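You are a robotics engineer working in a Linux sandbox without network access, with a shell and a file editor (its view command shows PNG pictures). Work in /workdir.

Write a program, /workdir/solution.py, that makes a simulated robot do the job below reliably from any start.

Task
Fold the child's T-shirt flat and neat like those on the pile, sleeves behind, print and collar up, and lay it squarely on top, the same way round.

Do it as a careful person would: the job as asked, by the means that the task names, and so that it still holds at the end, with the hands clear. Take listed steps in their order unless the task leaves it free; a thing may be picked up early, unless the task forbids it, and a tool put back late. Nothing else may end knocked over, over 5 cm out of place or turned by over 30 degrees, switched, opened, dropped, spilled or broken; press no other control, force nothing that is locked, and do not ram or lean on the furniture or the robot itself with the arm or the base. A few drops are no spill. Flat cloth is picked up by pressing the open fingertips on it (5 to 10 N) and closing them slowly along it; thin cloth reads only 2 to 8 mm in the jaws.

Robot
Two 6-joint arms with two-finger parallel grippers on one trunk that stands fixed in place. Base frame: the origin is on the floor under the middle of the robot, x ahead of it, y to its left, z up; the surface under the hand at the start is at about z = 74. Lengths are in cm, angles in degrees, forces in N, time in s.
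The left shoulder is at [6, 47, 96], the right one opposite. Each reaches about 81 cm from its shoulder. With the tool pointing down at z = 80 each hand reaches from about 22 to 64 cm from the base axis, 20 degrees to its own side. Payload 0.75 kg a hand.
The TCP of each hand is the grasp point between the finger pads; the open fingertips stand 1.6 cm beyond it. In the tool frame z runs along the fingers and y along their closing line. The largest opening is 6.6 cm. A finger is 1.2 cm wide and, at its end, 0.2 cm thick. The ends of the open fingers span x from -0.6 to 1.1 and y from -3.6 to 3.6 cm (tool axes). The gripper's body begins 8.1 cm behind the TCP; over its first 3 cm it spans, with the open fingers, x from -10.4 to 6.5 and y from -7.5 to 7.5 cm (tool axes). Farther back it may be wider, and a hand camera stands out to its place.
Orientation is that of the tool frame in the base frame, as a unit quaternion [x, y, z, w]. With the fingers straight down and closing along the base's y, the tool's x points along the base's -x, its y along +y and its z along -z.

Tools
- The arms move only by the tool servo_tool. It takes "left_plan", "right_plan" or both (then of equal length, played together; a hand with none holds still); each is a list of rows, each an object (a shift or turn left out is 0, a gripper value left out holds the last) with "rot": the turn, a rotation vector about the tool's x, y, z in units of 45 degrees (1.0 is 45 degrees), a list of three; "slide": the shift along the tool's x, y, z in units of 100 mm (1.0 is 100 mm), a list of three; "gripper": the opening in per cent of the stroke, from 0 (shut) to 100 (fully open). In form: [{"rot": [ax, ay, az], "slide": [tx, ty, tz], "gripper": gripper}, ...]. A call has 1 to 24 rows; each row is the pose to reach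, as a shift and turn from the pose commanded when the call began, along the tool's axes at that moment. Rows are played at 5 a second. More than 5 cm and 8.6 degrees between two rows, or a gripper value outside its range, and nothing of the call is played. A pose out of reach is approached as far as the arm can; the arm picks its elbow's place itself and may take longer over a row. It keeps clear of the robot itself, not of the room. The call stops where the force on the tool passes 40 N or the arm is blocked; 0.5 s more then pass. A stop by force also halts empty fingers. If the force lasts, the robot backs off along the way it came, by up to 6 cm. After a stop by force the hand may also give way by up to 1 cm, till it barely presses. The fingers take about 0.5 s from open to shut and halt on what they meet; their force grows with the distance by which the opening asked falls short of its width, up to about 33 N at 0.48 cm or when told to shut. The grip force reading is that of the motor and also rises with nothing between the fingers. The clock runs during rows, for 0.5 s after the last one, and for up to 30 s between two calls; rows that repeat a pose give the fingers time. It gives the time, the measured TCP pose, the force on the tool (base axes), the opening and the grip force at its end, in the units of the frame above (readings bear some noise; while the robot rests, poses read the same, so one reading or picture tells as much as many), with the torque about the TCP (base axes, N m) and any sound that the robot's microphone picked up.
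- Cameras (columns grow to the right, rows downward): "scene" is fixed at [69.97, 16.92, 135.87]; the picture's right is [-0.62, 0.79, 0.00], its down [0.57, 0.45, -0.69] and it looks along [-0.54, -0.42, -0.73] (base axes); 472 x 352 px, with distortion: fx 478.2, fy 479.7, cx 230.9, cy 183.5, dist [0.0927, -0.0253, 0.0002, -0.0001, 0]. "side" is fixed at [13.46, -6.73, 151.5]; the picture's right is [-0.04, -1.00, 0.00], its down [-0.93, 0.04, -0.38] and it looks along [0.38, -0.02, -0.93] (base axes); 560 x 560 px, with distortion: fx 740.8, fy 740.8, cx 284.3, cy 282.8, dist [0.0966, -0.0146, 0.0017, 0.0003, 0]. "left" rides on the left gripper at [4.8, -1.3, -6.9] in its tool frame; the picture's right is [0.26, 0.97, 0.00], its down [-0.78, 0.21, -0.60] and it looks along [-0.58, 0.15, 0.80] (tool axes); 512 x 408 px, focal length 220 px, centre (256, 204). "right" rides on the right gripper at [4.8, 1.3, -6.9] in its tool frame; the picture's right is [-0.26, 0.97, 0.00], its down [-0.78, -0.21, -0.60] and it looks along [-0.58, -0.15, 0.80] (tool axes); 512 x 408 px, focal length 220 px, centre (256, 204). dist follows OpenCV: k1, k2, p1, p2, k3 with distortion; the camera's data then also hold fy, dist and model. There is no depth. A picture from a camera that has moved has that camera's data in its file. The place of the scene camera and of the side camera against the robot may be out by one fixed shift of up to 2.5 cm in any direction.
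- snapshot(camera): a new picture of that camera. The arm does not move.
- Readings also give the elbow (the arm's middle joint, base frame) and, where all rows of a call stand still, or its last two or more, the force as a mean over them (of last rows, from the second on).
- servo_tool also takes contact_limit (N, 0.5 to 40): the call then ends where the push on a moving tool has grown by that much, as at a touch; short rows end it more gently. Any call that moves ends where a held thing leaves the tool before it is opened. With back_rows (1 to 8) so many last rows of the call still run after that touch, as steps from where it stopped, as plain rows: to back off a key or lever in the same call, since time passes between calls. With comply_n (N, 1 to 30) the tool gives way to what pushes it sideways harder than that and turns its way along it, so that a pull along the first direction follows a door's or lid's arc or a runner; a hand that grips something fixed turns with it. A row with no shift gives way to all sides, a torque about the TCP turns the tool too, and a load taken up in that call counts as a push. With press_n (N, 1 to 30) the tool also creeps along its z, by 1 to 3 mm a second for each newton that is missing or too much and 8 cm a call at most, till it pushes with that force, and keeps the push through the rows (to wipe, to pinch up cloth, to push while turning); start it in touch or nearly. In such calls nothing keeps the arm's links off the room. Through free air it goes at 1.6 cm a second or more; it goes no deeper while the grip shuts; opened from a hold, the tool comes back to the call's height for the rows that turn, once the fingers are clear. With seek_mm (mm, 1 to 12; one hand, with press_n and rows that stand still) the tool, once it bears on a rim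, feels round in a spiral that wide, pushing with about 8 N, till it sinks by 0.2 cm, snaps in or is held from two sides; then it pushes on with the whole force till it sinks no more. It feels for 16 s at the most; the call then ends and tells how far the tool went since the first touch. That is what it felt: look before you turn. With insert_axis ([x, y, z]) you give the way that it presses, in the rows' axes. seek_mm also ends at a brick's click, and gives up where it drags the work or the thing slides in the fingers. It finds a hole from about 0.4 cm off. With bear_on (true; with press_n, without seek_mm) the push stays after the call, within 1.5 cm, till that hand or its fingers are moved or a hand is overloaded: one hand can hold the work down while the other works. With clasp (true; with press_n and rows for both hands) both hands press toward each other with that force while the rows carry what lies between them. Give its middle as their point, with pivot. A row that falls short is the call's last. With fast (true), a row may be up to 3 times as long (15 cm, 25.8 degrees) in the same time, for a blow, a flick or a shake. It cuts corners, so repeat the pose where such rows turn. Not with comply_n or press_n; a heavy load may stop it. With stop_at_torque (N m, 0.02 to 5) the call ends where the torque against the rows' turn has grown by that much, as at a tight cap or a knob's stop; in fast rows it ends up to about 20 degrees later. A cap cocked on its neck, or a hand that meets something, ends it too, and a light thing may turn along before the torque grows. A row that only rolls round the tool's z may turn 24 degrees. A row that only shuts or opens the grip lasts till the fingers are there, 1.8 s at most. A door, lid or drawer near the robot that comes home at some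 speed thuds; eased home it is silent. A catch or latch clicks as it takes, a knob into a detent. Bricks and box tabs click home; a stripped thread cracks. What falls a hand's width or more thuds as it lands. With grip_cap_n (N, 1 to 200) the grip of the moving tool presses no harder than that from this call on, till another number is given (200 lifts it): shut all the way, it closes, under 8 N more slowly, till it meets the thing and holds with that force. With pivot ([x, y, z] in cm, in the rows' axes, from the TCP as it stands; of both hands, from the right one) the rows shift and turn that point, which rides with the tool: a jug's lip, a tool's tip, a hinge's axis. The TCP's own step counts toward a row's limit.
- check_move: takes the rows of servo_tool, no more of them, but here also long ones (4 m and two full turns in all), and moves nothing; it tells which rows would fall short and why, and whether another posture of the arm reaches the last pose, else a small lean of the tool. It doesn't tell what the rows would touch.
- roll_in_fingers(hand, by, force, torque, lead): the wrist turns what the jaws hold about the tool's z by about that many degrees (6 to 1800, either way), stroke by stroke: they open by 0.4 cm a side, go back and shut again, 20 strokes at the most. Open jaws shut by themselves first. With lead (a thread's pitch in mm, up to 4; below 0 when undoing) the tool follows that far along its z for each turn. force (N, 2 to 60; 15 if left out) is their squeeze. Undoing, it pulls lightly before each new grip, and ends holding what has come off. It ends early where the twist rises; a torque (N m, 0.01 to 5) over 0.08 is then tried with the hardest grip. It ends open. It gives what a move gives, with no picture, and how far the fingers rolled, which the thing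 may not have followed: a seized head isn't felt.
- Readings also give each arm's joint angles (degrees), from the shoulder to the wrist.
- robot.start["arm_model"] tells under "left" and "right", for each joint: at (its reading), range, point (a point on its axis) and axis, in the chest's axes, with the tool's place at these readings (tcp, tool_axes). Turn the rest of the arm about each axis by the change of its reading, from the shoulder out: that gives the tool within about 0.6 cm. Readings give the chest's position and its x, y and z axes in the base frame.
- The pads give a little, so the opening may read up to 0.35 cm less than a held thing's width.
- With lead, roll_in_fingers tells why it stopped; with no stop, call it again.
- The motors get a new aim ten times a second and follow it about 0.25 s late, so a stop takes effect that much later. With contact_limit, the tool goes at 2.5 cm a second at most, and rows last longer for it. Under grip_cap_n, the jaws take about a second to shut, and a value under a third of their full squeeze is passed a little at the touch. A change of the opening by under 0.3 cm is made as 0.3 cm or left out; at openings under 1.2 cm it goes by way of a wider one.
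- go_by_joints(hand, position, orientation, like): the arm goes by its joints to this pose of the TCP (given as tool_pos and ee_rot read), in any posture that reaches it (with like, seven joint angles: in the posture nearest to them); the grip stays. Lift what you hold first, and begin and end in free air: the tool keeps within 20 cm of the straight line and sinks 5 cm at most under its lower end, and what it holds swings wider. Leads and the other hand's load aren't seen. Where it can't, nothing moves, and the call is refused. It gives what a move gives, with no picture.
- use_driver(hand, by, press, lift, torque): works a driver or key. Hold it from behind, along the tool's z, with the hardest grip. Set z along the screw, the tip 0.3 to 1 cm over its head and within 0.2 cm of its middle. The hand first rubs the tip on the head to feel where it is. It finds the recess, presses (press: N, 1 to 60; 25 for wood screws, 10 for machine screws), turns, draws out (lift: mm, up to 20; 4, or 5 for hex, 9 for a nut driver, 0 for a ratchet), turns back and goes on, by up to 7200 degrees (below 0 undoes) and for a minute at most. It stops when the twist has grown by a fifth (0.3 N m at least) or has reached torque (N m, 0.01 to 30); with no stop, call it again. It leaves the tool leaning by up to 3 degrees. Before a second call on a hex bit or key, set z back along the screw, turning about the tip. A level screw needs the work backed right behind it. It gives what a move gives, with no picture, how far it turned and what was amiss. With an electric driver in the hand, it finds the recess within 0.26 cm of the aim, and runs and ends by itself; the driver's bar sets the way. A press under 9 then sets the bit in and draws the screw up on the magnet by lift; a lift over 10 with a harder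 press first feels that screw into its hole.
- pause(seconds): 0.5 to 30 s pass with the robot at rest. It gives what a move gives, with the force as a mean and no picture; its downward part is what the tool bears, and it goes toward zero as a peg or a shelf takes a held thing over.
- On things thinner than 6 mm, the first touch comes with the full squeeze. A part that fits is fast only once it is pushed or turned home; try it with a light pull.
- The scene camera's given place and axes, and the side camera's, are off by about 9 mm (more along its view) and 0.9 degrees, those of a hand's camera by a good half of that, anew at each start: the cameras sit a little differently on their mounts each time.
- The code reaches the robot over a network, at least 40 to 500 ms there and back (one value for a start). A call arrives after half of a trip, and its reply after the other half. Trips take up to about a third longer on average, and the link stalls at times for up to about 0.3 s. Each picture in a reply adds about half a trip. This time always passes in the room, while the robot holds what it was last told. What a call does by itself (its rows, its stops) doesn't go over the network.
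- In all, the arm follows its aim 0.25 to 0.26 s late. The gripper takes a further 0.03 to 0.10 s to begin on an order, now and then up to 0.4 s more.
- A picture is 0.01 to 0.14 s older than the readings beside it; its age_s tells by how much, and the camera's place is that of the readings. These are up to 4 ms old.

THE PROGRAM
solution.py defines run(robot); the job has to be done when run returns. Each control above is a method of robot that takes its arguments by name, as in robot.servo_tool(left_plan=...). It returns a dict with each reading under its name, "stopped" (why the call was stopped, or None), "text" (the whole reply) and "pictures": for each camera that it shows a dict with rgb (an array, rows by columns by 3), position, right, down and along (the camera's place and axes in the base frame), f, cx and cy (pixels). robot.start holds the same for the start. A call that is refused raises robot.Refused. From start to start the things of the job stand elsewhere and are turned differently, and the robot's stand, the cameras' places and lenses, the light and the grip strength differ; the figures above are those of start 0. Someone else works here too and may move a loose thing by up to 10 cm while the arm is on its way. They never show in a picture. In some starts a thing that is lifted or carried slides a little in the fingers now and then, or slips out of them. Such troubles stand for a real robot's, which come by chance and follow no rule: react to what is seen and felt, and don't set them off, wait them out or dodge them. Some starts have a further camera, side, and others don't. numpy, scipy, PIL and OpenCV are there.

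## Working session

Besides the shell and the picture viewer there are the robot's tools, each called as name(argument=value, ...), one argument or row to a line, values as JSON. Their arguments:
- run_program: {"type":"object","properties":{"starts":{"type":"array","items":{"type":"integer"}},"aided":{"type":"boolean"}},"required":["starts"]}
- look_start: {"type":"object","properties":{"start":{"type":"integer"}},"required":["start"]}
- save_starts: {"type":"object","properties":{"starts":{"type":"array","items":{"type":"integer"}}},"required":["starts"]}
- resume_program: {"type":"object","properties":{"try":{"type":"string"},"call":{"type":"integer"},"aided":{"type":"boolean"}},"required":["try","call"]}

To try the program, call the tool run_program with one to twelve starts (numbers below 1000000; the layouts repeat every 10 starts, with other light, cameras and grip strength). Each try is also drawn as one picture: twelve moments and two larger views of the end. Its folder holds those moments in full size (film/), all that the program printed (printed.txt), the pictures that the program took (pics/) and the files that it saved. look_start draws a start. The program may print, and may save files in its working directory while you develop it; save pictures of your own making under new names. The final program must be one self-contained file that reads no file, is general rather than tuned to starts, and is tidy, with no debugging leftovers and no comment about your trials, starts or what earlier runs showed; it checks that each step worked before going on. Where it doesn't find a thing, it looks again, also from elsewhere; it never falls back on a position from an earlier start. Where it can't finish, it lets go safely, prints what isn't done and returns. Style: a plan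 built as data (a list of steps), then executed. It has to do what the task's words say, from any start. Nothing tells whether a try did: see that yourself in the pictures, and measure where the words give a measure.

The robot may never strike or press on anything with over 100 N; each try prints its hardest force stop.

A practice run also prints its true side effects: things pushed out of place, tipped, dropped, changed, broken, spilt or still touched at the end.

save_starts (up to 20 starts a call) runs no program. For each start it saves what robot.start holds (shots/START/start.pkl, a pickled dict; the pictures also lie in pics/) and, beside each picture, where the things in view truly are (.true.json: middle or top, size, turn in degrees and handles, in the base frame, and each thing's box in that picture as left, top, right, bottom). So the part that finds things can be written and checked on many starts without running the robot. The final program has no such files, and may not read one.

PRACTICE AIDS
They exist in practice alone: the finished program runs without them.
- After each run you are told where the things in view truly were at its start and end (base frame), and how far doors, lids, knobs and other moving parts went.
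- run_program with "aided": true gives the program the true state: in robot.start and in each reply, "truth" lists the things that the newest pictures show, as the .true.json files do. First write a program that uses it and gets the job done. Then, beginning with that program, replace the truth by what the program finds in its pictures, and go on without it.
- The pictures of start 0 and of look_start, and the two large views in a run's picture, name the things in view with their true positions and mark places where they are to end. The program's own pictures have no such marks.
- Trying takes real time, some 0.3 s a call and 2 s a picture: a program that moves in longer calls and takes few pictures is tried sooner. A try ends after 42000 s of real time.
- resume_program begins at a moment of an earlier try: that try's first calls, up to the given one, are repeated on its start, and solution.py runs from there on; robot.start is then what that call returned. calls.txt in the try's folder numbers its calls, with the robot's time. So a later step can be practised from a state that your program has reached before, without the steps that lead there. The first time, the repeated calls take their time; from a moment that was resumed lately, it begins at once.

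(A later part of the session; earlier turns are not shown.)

View /tmp/a.png

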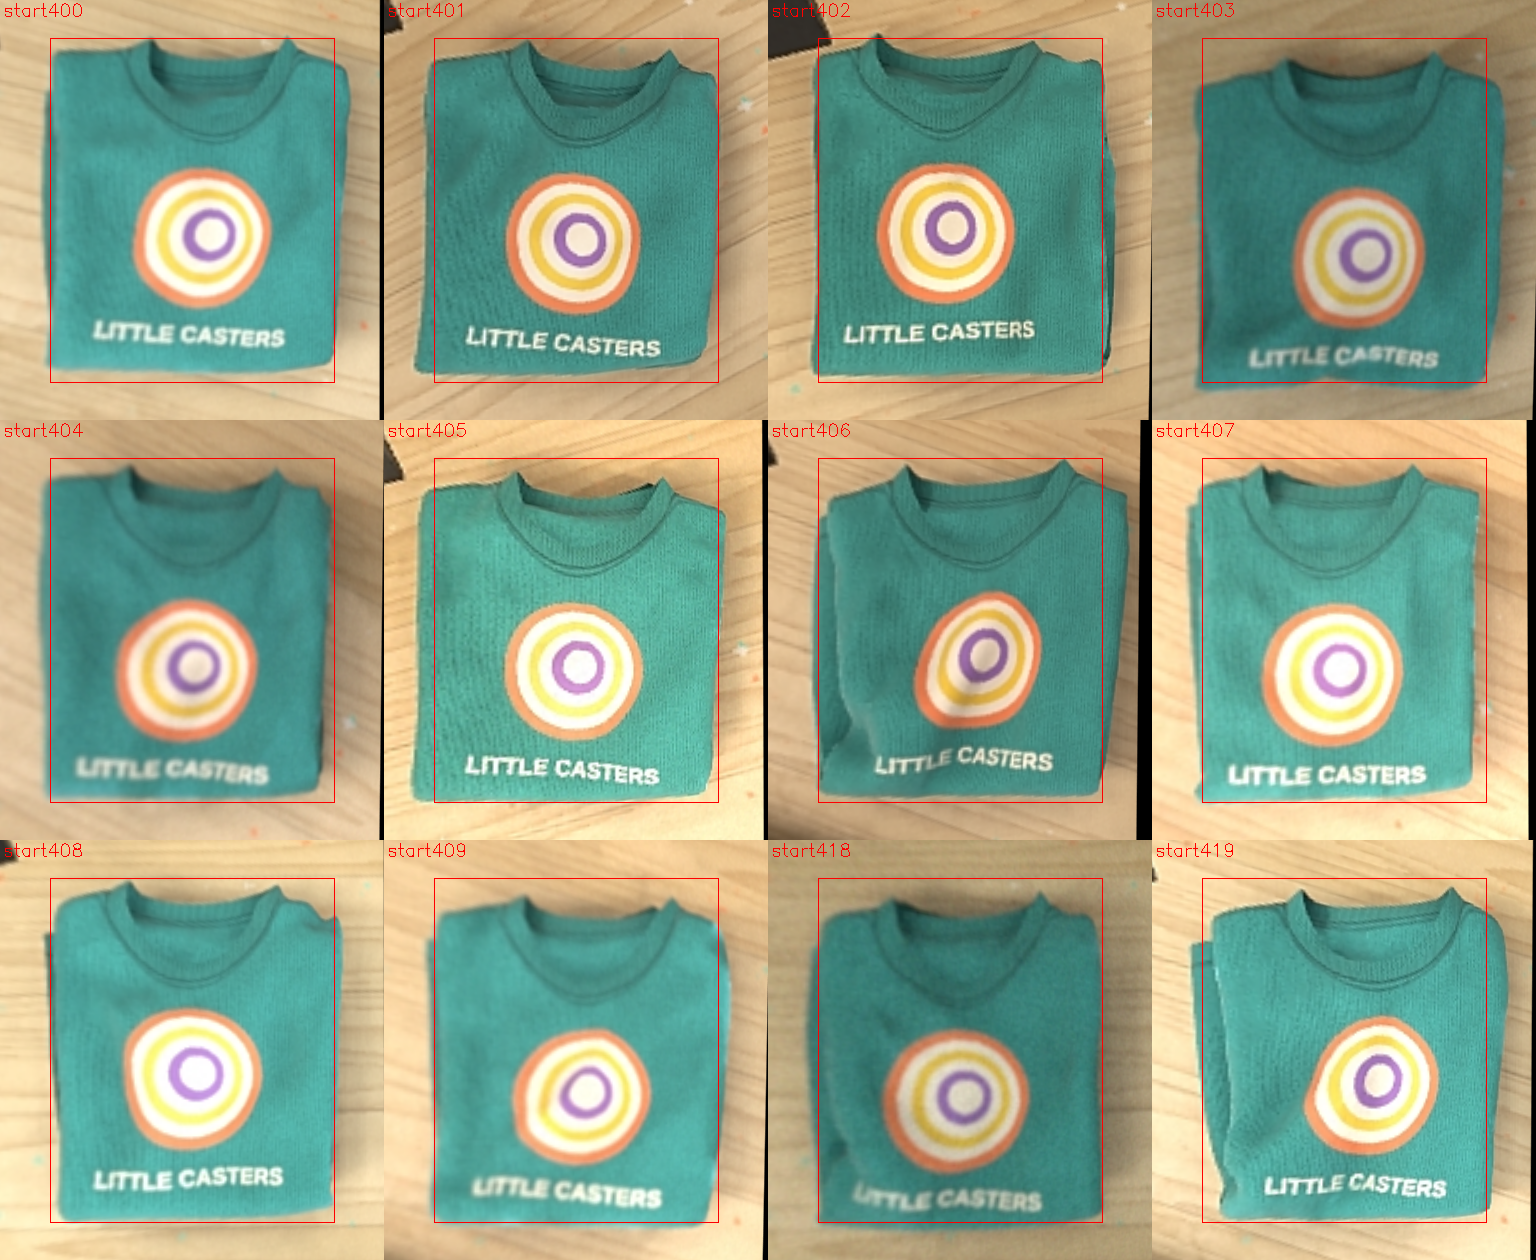

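View /tmp/b.png

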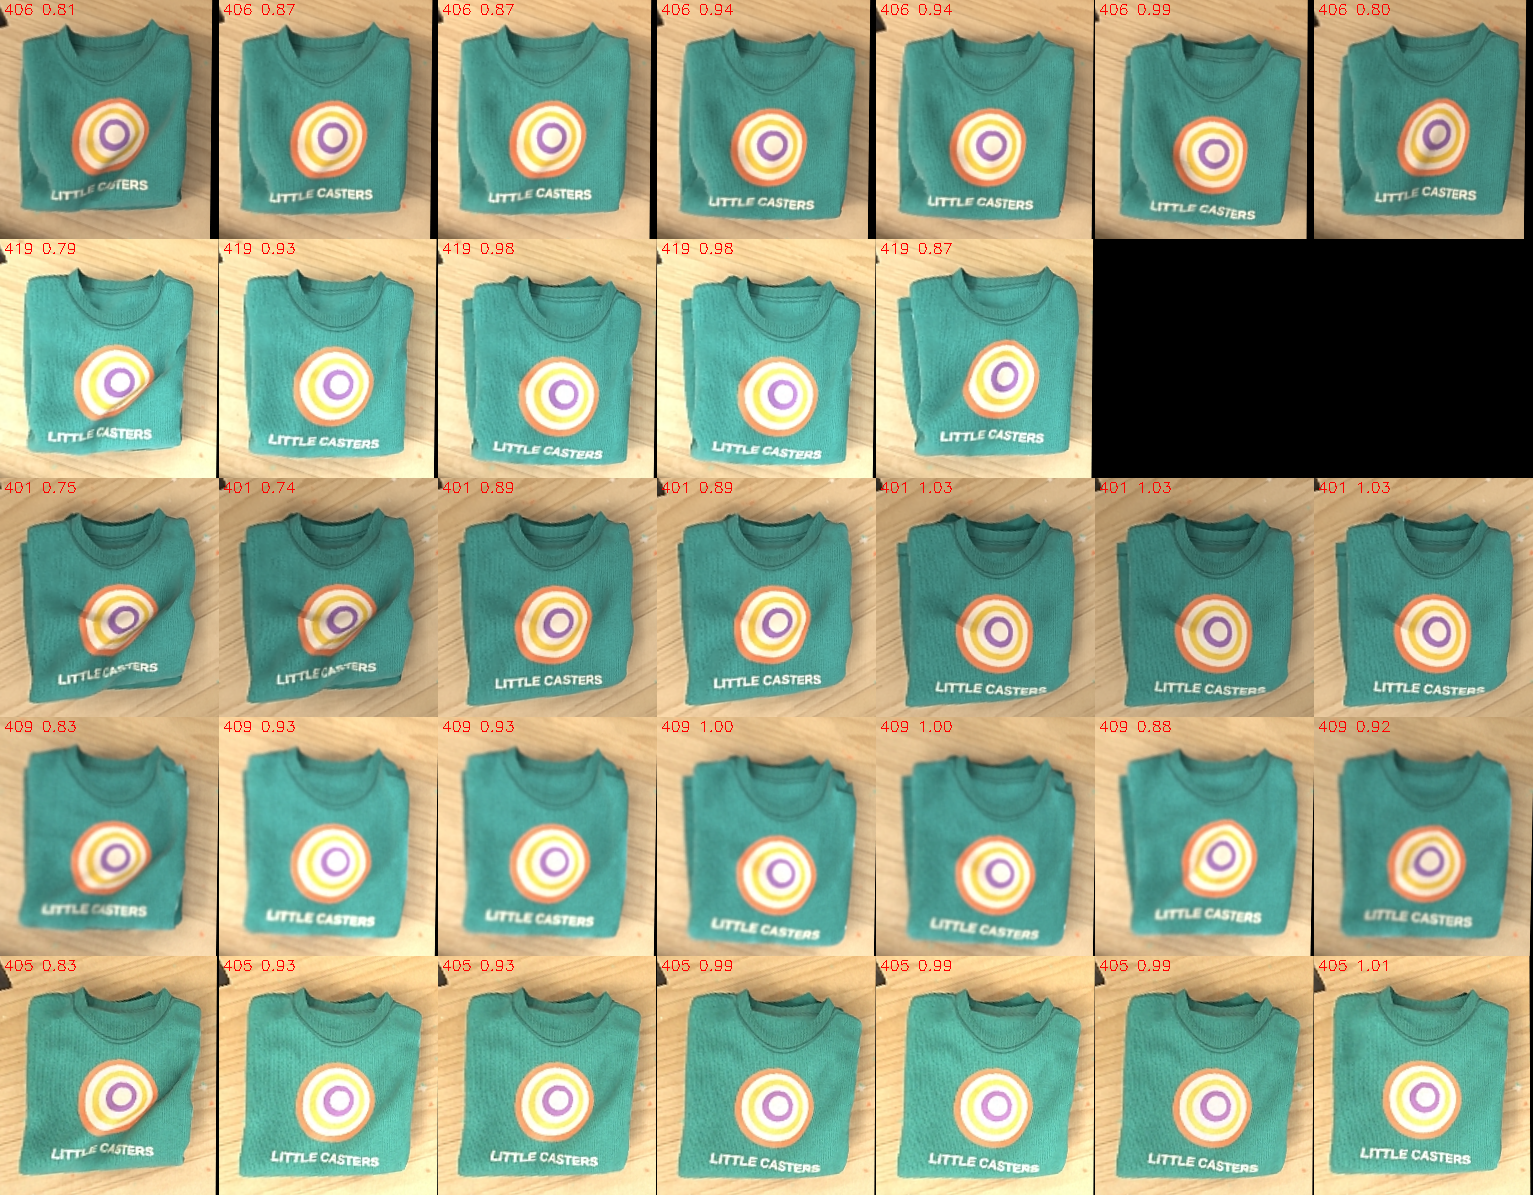

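```bash
cd /workdir/dev; wc -l core.py job.py; cat job.py
```

```text
  584 core.py
  483 job.py
 1067 total


# ---------------------------------------------------------------- handling cloth

class Hands(Rig):
    """The ways in which the hands touch cloth."""

    def __init__(self, robot, watch):
        super().__init__(robot)
        self.watch = watch       # judges a last look before each touch, and may take the hands up to look better
        self.grips = {}          # where the cloth was last pinched
        self.trail = {}          # the rows along which it was last carried

    def holds(self, hand):
        return 0.14 < self.width(hand) < 1.3

    def land(self, rows):
        """Bring the fingertips down from above to just over these rows."""
        above = {hand: shifted(row, 7 * UP) for hand, row in rows.items()}
        self.move(above)
        if not self.watch([self.view(hand) for hand in rows]):
            self.move(above)
        self.move({hand: shifted(row, 2 * UP) for hand, row in rows.items()}, pace=2.6)
        self.steer(rows, -1.7 * UP)

    def press(self, paths, force):
        """Play rows while pressing on the table; the first rows stand still until the force has built up."""
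        done = self.play({hand: [self.goal[hand]] * 2 + path for hand, path in paths.items()}, press_n=force)
        self.trim.update({hand: np.zeros(3) for hand in paths})
        return done

    def slide(self, start, goal, touches, yaw, spread=0.0, lead=(1, 1, 1), opening=0.0, z=TABLE):
        """Slide cloth from one frame to another under fingertips that press on it and keep it taut.

        The hands draw apart by spread; lead tells how much x, y and heading run ahead of the whole move.
        """
        def row(hand, share):
            frame = start.toward(goal, np.minimum(1, share * vec(*lead)))
            tip = frame.at(*touches[hand], z)
            return tip, self.arms[hand].within_reach(tip, upright(frame.heading + yaw)), opening

        distance, angle = start.off(goal)
        count = int(np.clip(distance / 2 + angle / 5, 4, 19))
        self.land({hand: row(hand, 0) for hand in touches})
        paths = {hand: [] for hand in touches}
        for share in np.linspace(0, 1, count + 1):
            rows = {hand: row(hand, share) for hand in touches}
            middle = np.mean([tip for tip, _, _ in rows.values()], axis=0)
            for hand, now in rows.items():
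                apart = unit(heading_of(now[0] - middle)) * spread * (1 + share) / 2
                paths[hand].append(shifted(now, apart + 0.3 * UP))
        self.press(paths, 4)
        self.play({hand: self.reachable(hand, [shifted(self.goal[hand], vec(0, SIDE[hand] * out, up))
                                               for out, up in ((0, 2), (0, 4.5), (3, 7), (7, 9))])
                   for hand in touches})

    def pinch_row(self, hand, grip, opening, bias):
        """The open hand with its inner finger over a grip's point, raised by the bias angle."""
        arm = self.arms[hand]
        tip = grip.point - opening / 2 * (np.cos(np.radians(bias)) * unit(grip.inward) - np.sin(np.radians(bias)) * UP)
        away = grip.inward + 90 * np.sign(unit(grip.inward + 90) @ (tip - arm.shoulder))
        for angle in np.arange(bias, bias - 12, -0.5):
            rot = tilted(grip.splay, away) @ tilted(angle, grip.inward) @ upright(grip.yaw)
            rot = arm.within_reach(tip, rot, away)
            if rot[2, 2] < -0.8:
                break
        return tip, rot, opening

    def close_on(self, grips, bias):
        """Shut the pressing fingers slowly, each hand moving so that its inner finger stays where it is."""
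        paths = {}
        for hand, grip in grips.items():
            tip, rot, opening = self.goal[hand]
            way = np.cos(np.radians(bias)) * unit(grip.inward) - 0.6 * np.sin(np.radians(bias)) * UP
            paths[hand] = [(tip + way * ((opening - gap) / 2 + JOINT_LAG), rot, gap)
                           for gap in (*np.linspace(opening, min(opening, 1.4), 8), 0, 0, 0)]
        return self.press(paths, 6)

    def pinch(self, grips, opening, bias):
        """Gather edges of cloth: the inner finger presses on it while the outer one closes in from the table."""
        self.grips = grips
        self.land({hand: self.pinch_row(hand, grip, opening, bias) for hand, grip in grips.items()})
        for _ in range(3):
            if self.close_on(grips, bias):
                break
            for hand in grips:
                self.adopt(hand, 0 if self.holds(hand) else self.width(hand))
        if not all(map(self.holds, grips)):
            self.undo_pinch(grips)
            raise Setback("the fingers did not catch the cloth")

    def release(self, strokes, opening=3.0):
        """Open one finger and stroke the gathered edge flat with it, then rise. A stroke is (heading, length, rise)."""
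        paths = {}
        for hand, (way, length, rise) in strokes.items():
            tip, rot, _ = self.goal[hand]
            opened = tip + unit(way) * opening / 2
            rows = [(tip + (opened - tip) * share, rot, opening * share) for share in (0.5, 1, 1)]
            rows += [(opened + (unit(way) * length + UP * rise) * share, rot, opening) for share in shares(3)]
            rows += [shifted(rows[-1], UP * height) for height in (1.75, 3.85, 7)]
            paths[hand] = self.reachable(hand, rows)
        if paths:
            self.play(paths)

    def undo_pinch(self, hands):
        self.release({hand: (self.grips[hand].inward + 180, 1.5, 0.4) for hand in hands})

    def carry(self, paths, undoable=1.0):
        """Carry pinched cloth along rows. If it slips within this share of the way, what is still held is put back."""
        paths = {hand: [self.goal[hand], *self.reachable(hand, path)] for hand, path in paths.items()}
        reached, count = 0, min(map(len, paths.values())) - 1
        for _ in range(4):
            through = self.play({hand: path[reached + 1:] for hand, path in paths.items()})
            reached = count if through else self.nearest_row(paths)
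            self.trail = {hand: path[:reached + 1] for hand, path in paths.items()}
            if reached < undoable * (count + 1) and not all(map(self.holds, paths)):
                self.put_back()
                raise Setback("the cloth slipped from the fingers")
            if reached == count:
                return
        raise GiveUp("the arms are held up while carrying the cloth")

    def nearest_row(self, paths):
        return int(np.argmin(sum(np.linalg.norm([tip - self.pose(hand)[0] for tip, _, _ in path], axis=1)
                                 for hand, path in paths.items())))

    def put_back(self):
        """Go back along the last carry and let go; an empty hand keeps above the cloth."""
        held = list(filter(self.holds, self.trail))
        self.play({hand: self.reachable(hand, [shifted(row, UP * (0 if hand in held else 6)) for row in rows[::-1]])
                   for hand, rows in self.trail.items()})
        self.undo_pinch(held)

    def rest(self, hands):
        self.move({hand: (vec(36, SIDE[hand] * 30, 102), upright(0), STROKE) for hand in hands})

    def withdraw(self):
        """Set down what is still held and take both hands up and away."""
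        held = {hand: self.goal[hand] for hand in self.grips if self.holds(hand)}
        if held:
            lowered = {hand: shifted(row, min(0, PILE_TOP + 2 - row[0][2]) * UP) for hand, row in held.items()}
            self.move(lowered, pace=2)
            self.undo_pinch(held)
        self.move({hand: shifted(row, max(0, PILE_TOP + 8 - row[0][2]) * UP) for hand, row in self.goal.items()})
        self.rest(HANDS)


# ---------------------------------------------------------------- the job

# A look has an aim for each hand: (along, across, the hand's yaw, the camera's height, the least lean).
OVERVIEWS = [{"left": (42, 16, 0, 38), "right": (42, -26, 0, 38)},
             {"left": (48, 8, 80, 38), "right": (46, -42, -80, 38)},
             {"left": (36, 30, -40, 38), "right": (50, -12, 40, 36)}]
CALIBRATION_LOOKS = [{"left": (10, 18, -40, 22), "right": (-14, -14, -80, 22)},
                     {"left": (12, 14, 50, 28), "right": (8, -18, 10, 20)},
                     {"left": (-14, 15, 90, 20), "right": (8, -16, 85, 28)}]


class Job:
    """What is known of the shirt and the pile, and the steps that change it."""

    def __init__(self, robot):
        self.hands = Hands(robot, self.watch)
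        self.shirt = Piece(None, shirt_shape, (), TABLE + 0.3)
        self.pile = Piece(None, printed_shape, (), PILE_RIM)
        self.laid = False        # whether the shirt lies on the pile
        self.aims = {"left": (0, 14, 0, 34), "right": (0, -14, 0, 34)}       # the look that last showed the shirt

    def look(self, frame, aims, z=TABLE):
        self.hands.move({hand: self.hands.viewpoint(hand, frame.at(along, across, z), *stance)
                         for hand, (along, across, *stance) in aims.items()})
        return [self.hands.view(hand) for hand in aims]

    def away_from_pile(self, points):
        """Where the pile cannot be, even if it has been moved."""
        if self.pile.frame is None:
            return nowhere(points)
        return np.linalg.norm(self.pile.frame.local(points), axis=1) > 25

    def other_cloth(self, points):
        """Where cloth shows that is not the shirt's."""
        return nowhere(points) if self.laid else self.pile.covers(points)

    def look_around(self, shirt):
        """Search the table for the pile and for the shirt in some form; gives the shirt, or None, and the views."""
        views = self.look(ROOM, OVERVIEWS[0])
        for aims in OVERVIEWS[1:]:
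            views += self.look(ROOM, aims)
            pile, pile_score = search(views, self.pile.at(None), self.away_from_pile)
            found, shirt_score = search(views, shirt, pile.covers)
            if min(pile_score, shirt_score) > LEAST_SCORE:
                self.pile = pile
                return found, views
        return None, views

    def measure(self, guess):
        """Look at the shirt closely; True if it lies about as guessed."""
        views = self.look(guess.frame, self.aims, guess.top)
        shirt = fit(views, guess, self.other_cloth)
        bare, stray, seen = compare(views, shirt, self.other_cloth)
        if bare + stray > MOST_MISFIT or seen < 0.5:
            return False
        self.shirt = shirt
        return True

    def locate(self, aims, expected, *others):
        """Find the shirt, searching the table if need be; False if it has one of the other forms."""
        self.aims = aims
        if self.measure(expected):
            return True
        for form in (expected, *others):
            found, _ = self.look_around(form)
            if found and self.measure(found):
                return form is expected
        raise GiveUp("the shirt is out of shape or out of sight")

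    def find_again(self):
        if self.shirt.frame is not None:
            self.locate(self.aims, self.shirt)

    def watch(self, views):
        """True if the views show the shirt where it was; False if it took a better look to be sure of that."""
        frame = self.shirt.frame
        bare, stray, _ = compare(views, self.shirt, self.other_cloth)
        shown = fit(views, self.shirt.rigid(), self.other_cloth, swing=1).frame
        if bare + stray < MOST_CHANGE and shown.near(frame, 1.5, 5):
            return True
        self.find_again()
        if self.shirt.frame.near(frame, 1.0, 4):
            return False
        raise GiveUp("the pile has moved with the shirt on it") if self.laid else Setback("the shirt has moved")

    def survey(self):
        """Find both things, and calibrate the arms and their cameras on the outline of the spread shirt."""
        hands = self.hands
        for _ in range(3):
            first = [hands.view(hand) for hand in HANDS]
            shirt, views = self.look_around(self.shirt)
            if shirt is None:
                continue
            views += first + [view for aims in CALIBRATION_LOOKS for view in self.look(shirt.frame, aims)]
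            errors, frame, fits = calibrate(views, shirt.frame, self.pile.covers)
            if len(fits) >= 6 and min(fits) > 0.5:
                for hand, arm in hands.arms.items():
                    arm.errors = errors[hand]
                    hands.goal[hand] = (*hands.pose(hand), STROKE)
                self.shirt = shirt.at(frame)
                self.pile, _ = search(views, self.pile.at(None), self.away_from_pile)
                return
        raise GiveUp("the spread shirt and the pile cannot be made out")

    def shift(self, goal, aims, tolerance=(3.5, 8), **how):
        """Slide the shirt until it lies near a goal."""
        for _ in range(3):
            if self.shirt.frame.near(goal, *tolerance):
                return
            self.hands.slide(self.shirt.frame, goal, **how)
            self.locate(aims, self.shirt.at(goal))
        if not self.shirt.frame.near(goal, *np.multiply(2, tolerance)):
            raise GiveUp("the shirt does not slide along with the fingers")

    def check_fold(self, aims, folded):
        if not self.locate(aims, folded, self.shirt):
            raise Setback("the fold did not stay")

    def fold_side(self, side, crease, lay, aims):
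        """Fold a side over by its cuff and its hem corner.

        The crease is given by its distances from the middle line at hem and shoulder; lay gives each hand's
        height as it lets go, and the length and rise of its stroke.
        """
        frame, hands = self.shirt.frame, self.hands
        hem, shoulder = frame.at(-MIDDLE, side * crease[0]), frame.at(SHOULDERS - MIDDLE, side * crease[1])
        along = unit(heading_of(shoulder - hem))
        inward, twists = frame.heading - side * 90, {"left": side * 15, "right": 0}
        edges = {"left": frame.at(CUFF[0] - MIDDLE, side * CUFF[1]),
                 "right": frame.at(2 - MIDDLE, side * PATTERN[1, 1])}
        hands.pinch({hand: Grip(edges[hand] + 3.2 * unit(inward + twist), inward + twist, frame.heading + twist)
                     for hand, twist in twists.items()}, opening=5.4, bias=2)
        paths = {}
        for hand, grip in hands.grips.items():
            foot = hem + along * ((grip.point - hem) @ along)
            last = (2 * foot - grip.point + lay[hand][0] * UP, upright(frame.heading - twists[hand]), 0)
            rise = 0.85 * np.linalg.norm(foot - grip.point)
            paths[hand] = [shifted(blend(hands.goal[hand], last, (1 - np.cos(angle)) / 2), rise * np.sin(angle) * UP)
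                           for angle in np.pi * shares(16)]
        hands.carry(paths, undoable=0.5)
        hands.steer(HANDS)
        hands.release({hand: (inward - twists[hand], *lay[hand][1:]) for hand in HANDS})
        if self.shirt.sizes:
            other_hem, other_shoulder = self.shirt.sizes
            folded = Piece(frame, strip_shape, ((other_hem + crease[0]) / 2, other_shoulder, crease[1]), TABLE + 0.5)
        else:
            folded = self.shirt._replace(sizes=crease)
        self.check_fold(aims, folded)

    def fold_in_half(self, depth, high, short, aims):
        """Lift the strip by its shoulders, which draws the hem near, and lay them down on the hem.

        The shoulders are pinched at a depth from their edge, raised this high and set down this short of the hem.
        The left hand pinches well inside, where it keeps the upper sleeve from sagging into the fold.
        """
        hands, strip = self.hands, self.shirt
        _, left, right = strip.sizes
        bar = strip.frame.moved(SHOULDERS - MIDDLE - depth, (left - right) / 2).reversed()
        across = {"left": 3.7, "right": -max((left + right) / 2 - 1.8, 6.6)}
        splay = {"left": 12, "right": 28}
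        hands.pinch({hand: Grip(bar.at(0, across[hand]), bar.heading - SIDE[hand] * 10, bar.heading + SIDE[hand] * 80,
                                splay[hand]) for hand in HANDS}, opening=6.0, bias=3)

        def row(hand, frame, height, laid=0.0):
            rot = tilted(12 * laid, frame.heading + 180) @ upright(frame.heading + SIDE[hand] * 88)
            rot = tilted(splay[hand] + laid * (splay["right"] - splay[hand]), frame.heading - SIDE[hand] * 90) @ rot
            return frame.at(0, across[hand] + SIDE[hand] * 0.3, TABLE + height), rot, 0

        top = bar.moved(NEAREST - bar.centre[0])
        hands.carry({hand: [row(hand, bar.toward(top, share ** 2), high * share) for share in shares(11)]
                     for hand in HANDS}, undoable=0.3)
        hem = self.find_hem(top, HANGING - high)
        via, end = hem.moved(-20), hem.moved(-short)
        via_height, end_height, bow = 19.5, 2.4, 0.35
        paths = {}
        for hand in HANDS:
            paths[hand] = [row(hand, top.toward(via, share), high + (via_height - high) * share) for share in shares(3)]
            for share in shares(11):
                forth = (1 - bow) * share + bow * np.sin(share * np.pi / 2)
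                up = (1 - bow) * (1 - share) + bow * np.cos(share * np.pi / 2)
                height = end_height + (via_height - end_height) * up
                paths[hand].append(row(hand, via.toward(end, forth), height, share))
        hands.carry(paths, undoable=0)
        hands.steer(HANDS)
        hands.release({hand: (end.heading, 4.0, 0.4) for hand in HANDS})
        self.check_fold(aims, Piece(hem.moved(3.0 - FOLDED[0] / 2), printed_shape, FOLDED, TABLE + 1.2))

    def find_hem(self, held, ahead):
        """The hem of the hanging strip, which is expected so far ahead of the frame at which it is held."""
        guess = self.shirt.rigid().at(held.moved(ahead - MIDDLE).reversed())
        found = fit([self.hands.view(hand) for hand in HANDS], guess,
                    lambda points: (held.local(points)[:, 0] < ahead - 10) | self.pile.covers(points), swing=1)
        return (found if found.frame.near(guess.frame, 4, 10) else guess).frame.moved(-MIDDLE).reversed()

    def measure_pile(self):
        """Look at the pile from above, turning the hand if the first view does not show it well."""
        self.hands.rest(["left"])
        for yaw in (90, 0, -60):
            views = self.look(self.pile.frame, {"right": (0, 0, yaw, 33)}, self.pile.top)
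            guess, score = search(views, self.pile.at(None),
                                  lambda points: self.away_from_pile(points) | self.shirt.covers(points))
            if score > LEAST_SCORE:
                self.pile = fit(views, guess, self.shirt.covers)
                bare, stray, seen = compare(views, self.pile, self.shirt.covers)
                if bare + stray < MOST_CHANGE and seen > 0.7:
                    return
        raise GiveUp("the pile is not to be seen")

    def dock(self, gap):
        """Slide the packet to the left of the pile, the same way round, with their middles this far apart."""
        goal = self.pile.frame.moved(0, gap)
        self.shift(goal, {"right": (0, -2, goal.heading + 90, 34)}, (3, 8),
                   touches={"right": (-1, 0)}, yaw=0, opening=6.0, z=TABLE + 1)

    def check_pile(self):
        before = self.pile.frame
        self.measure_pile()
        if not self.pile.frame.near(before, 2, 8):
            raise Setback("the pile has moved")

    def tow(self, depth, lift, beyond):
        """Pinch the side of the packet that faces the pile, raise it and draw the packet over the pile.

        The pinch lies at a depth from the edge, and ends somewhat beyond its place, since the cloth springs back.
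        """
        hands, shirt, pile = self.hands, self.shirt.frame, self.pile.frame
        hitch = depth - np.clip(self.shirt.sizes[1], 16.5, 21) / 2
        grip = Grip(shirt.at(0.35, hitch), shirt.heading + 90, shirt.heading)
        hands.pinch({"right": grip}, opening=6.4, bias=12)
        raised = (grip.point - 1.5 * unit(grip.inward) + lift * UP, upright(shirt.heading), 0)
        hands.carry({"right": between(hands.goal["right"], raised, 6)})
        above = (pile.at(0.55, hitch - beyond, raised[0][2]), upright(pile.heading), 0)
        drop = raised[0][2] - PILE_TOP - 2.5
        hands.carry({"right": [shifted(blend(raised, above, share), -drop * share ** 4 * UP) for share in shares(16)]})
        hands.steer(["right"], -1.5 * UP)
        hands.release({"right": (pile.heading - 90, 1.8, 0.8)}, opening=4.5)
        self.laid, self.aims = True, {"right": (-3, -2, pile.heading + 105, 37)}

    def measure_laid(self):
        """Look at the shirt on the pile; gives how far each of its corners has to go out to reach the pile's."""
        pile = self.pile.frame
        found = self.measure(Piece(pile, printed_shape, FOLDED, PILE_TOP + 1.2))
        if not found or not self.shirt.frame.near(pile, 6, 25):
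            raise GiveUp("the shirt does not lie folded on the pile")
        reached = pile.local([self.shirt.frame.at(*point) for point in CORNERS * FOLDED / 2]) + [0, DROOP]
        return np.maximum(0, np.divide(FOLDED, 2) - reached * CORNERS)

    def stroke(self, corner, length):
        """Stroke a corner of the laid shirt outward, along and across it; the rest follows once it is taut."""
        start = Frame(*self.shirt.frame.at(*(CORNERS[corner] * (5.9, 5.1) - (1.2, 0)))[:2], self.pile.frame.heading)
        way = CORNERS[corner] * length * (1 + STROKE_LAG / np.linalg.norm(length))
        self.hands.slide(start, start.moved(*way), {"right": (0, 0)}, yaw=0, opening=3.4, z=PILE_TOP + 0.8)

    def smooth(self):
        """Stroke out the ridge that towing raises between the pinch and the fold, until the print looks round."""
        for strokes in range(3):
            short = self.measure_laid()
            if strokes and roundness(self.hands.view("right"), self.shirt) > LEAST_ROUNDNESS:
                return
            self.stroke(0, np.maximum(short[0], (1.0, 0.5)))

    def square_up(self):
        """Stroke the corner that falls shortest of the pile's outward, until all of them are near."""
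        for _ in range(4):
            short = self.measure_laid()
            if short.max() < 1.1:
                break
            self.stroke(short.max(1).argmax(), short[short.max(1).argmax()])
        else:
            short = self.measure_laid()
        if short.max() > 2.3 or np.abs(np.subtract(self.shirt.sizes, FOLDED)).max() > 3:
            raise GiveUp("the shirt does not lie squarely on the pile")
        if roundness(self.hands.view("right"), self.shirt) < LEAST_ROUNDNESS - 0.04:
            raise GiveUp("a ridge is left in the shirt")


# After a setback the shirt is found again, and the work resumes that many steps back.
Step = namedtuple("Step", "name action back arguments", defaults=[0, {}])

PLAN = [
    Step("find the shirt and the pile", Job.survey),
    Step("turn the shirt sideways", Job.shift, 0, dict(
        goal=Frame(49, 11, 75), touches={"left": (14, 14), "right": (-16, -13.5)}, yaw=-15, spread=1.0,
        lead=(2.5, 1.5, 1), aims={"left": (12, 12, 0, 34), "right": (-14, 7, 0, 34)})),
    Step("fold the near side in", Job.fold_side, 1, dict(
        side=1, crease=(10.1, 11.6), lay={"left": (1.5, 3.0, 0.4), "right": (1.5, 3.0, 0.4)},
        aims={"left": (12, 4, 0, 34), "right": (-14, 4, 0, 34)})),
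    Step("draw the shirt nearer", Job.shift, 0, dict(
        goal=Frame(31.5, 13, 90), touches={"left": (13.5, 5.5), "right": (-18.5, 5.5)}, yaw=-90, spread=0.5,
        aims={"left": (12, 0, 0, 34), "right": (-14, 0, 0, 34)})),
    Step("fold the far side in", Job.fold_side, 1, dict(
        side=-1, crease=(10.0, 10.4), lay={"left": (2.0, 3.0, 0.4), "right": (1.5, 2.0, 1.0)},
        aims={"left": (12, 2, 0, 34), "right": (-14, 2, 0, 34)})),
    Step("turn the collar toward the robot", Job.shift, 0, dict(
        goal=Frame(47.5, -1, 180), touches={"left": (18.5, 0), "right": (-7, 0)}, yaw=-110, spread=0.7,
        aims={"left": (3, -5, 90, 34, 15), "right": (3, 5, -90, 34, 25)})),
    Step("fold the shirt in half", Job.fold_in_half, 1, dict(
        depth=3.9, high=24.0, short=3.4, aims={"left": (0, 5, 80, 34, 15), "right": (0, -5, -80, 34, 25)})),
    Step("measure the pile", Job.measure_pile),
    Step("slide the shirt beside the pile", Job.dock, 1, dict(gap=25)),
    Step("check the pile's place", Job.check_pile, 1),
    Step("lay the shirt on the pile", Job.tow, 2, dict(depth=4.0, lift=15, beyond=1.0)),
    Step("smooth it", Job.smooth),
    Step("square it up", Job.square_up),
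]


def execute(job, refused):
    """Work through the plan; gives the steps that are not done."""
    position, setbacks = 0, 0
    try:
        while position < len(PLAN):
            step = PLAN[position]
            try:
                step.action(job, **step.arguments)
                position += 1
            except Setback as setback:
                setbacks += 1
                if setbacks > MOST_SETBACKS:
                    raise
                print(f"Trying again to {step.name}: {setback}.")
                job.find_again()
                position -= step.back
    except (GiveUp, refused) as reason:
        print(f"Giving up: {reason}.")
    return PLAN[position:]


def run(robot):
    job = Job(robot)
    left = execute(job, robot.Refused)
    try:
        job.hands.withdraw()
    except (GiveUp, robot.Refused) as reason:
        print(f"The hands could not be taken clear: {reason}.")
    print("Not done: " + "; ".join(step.name for step in left) + "." if left else "The shirt lies folded on the pile.")
```

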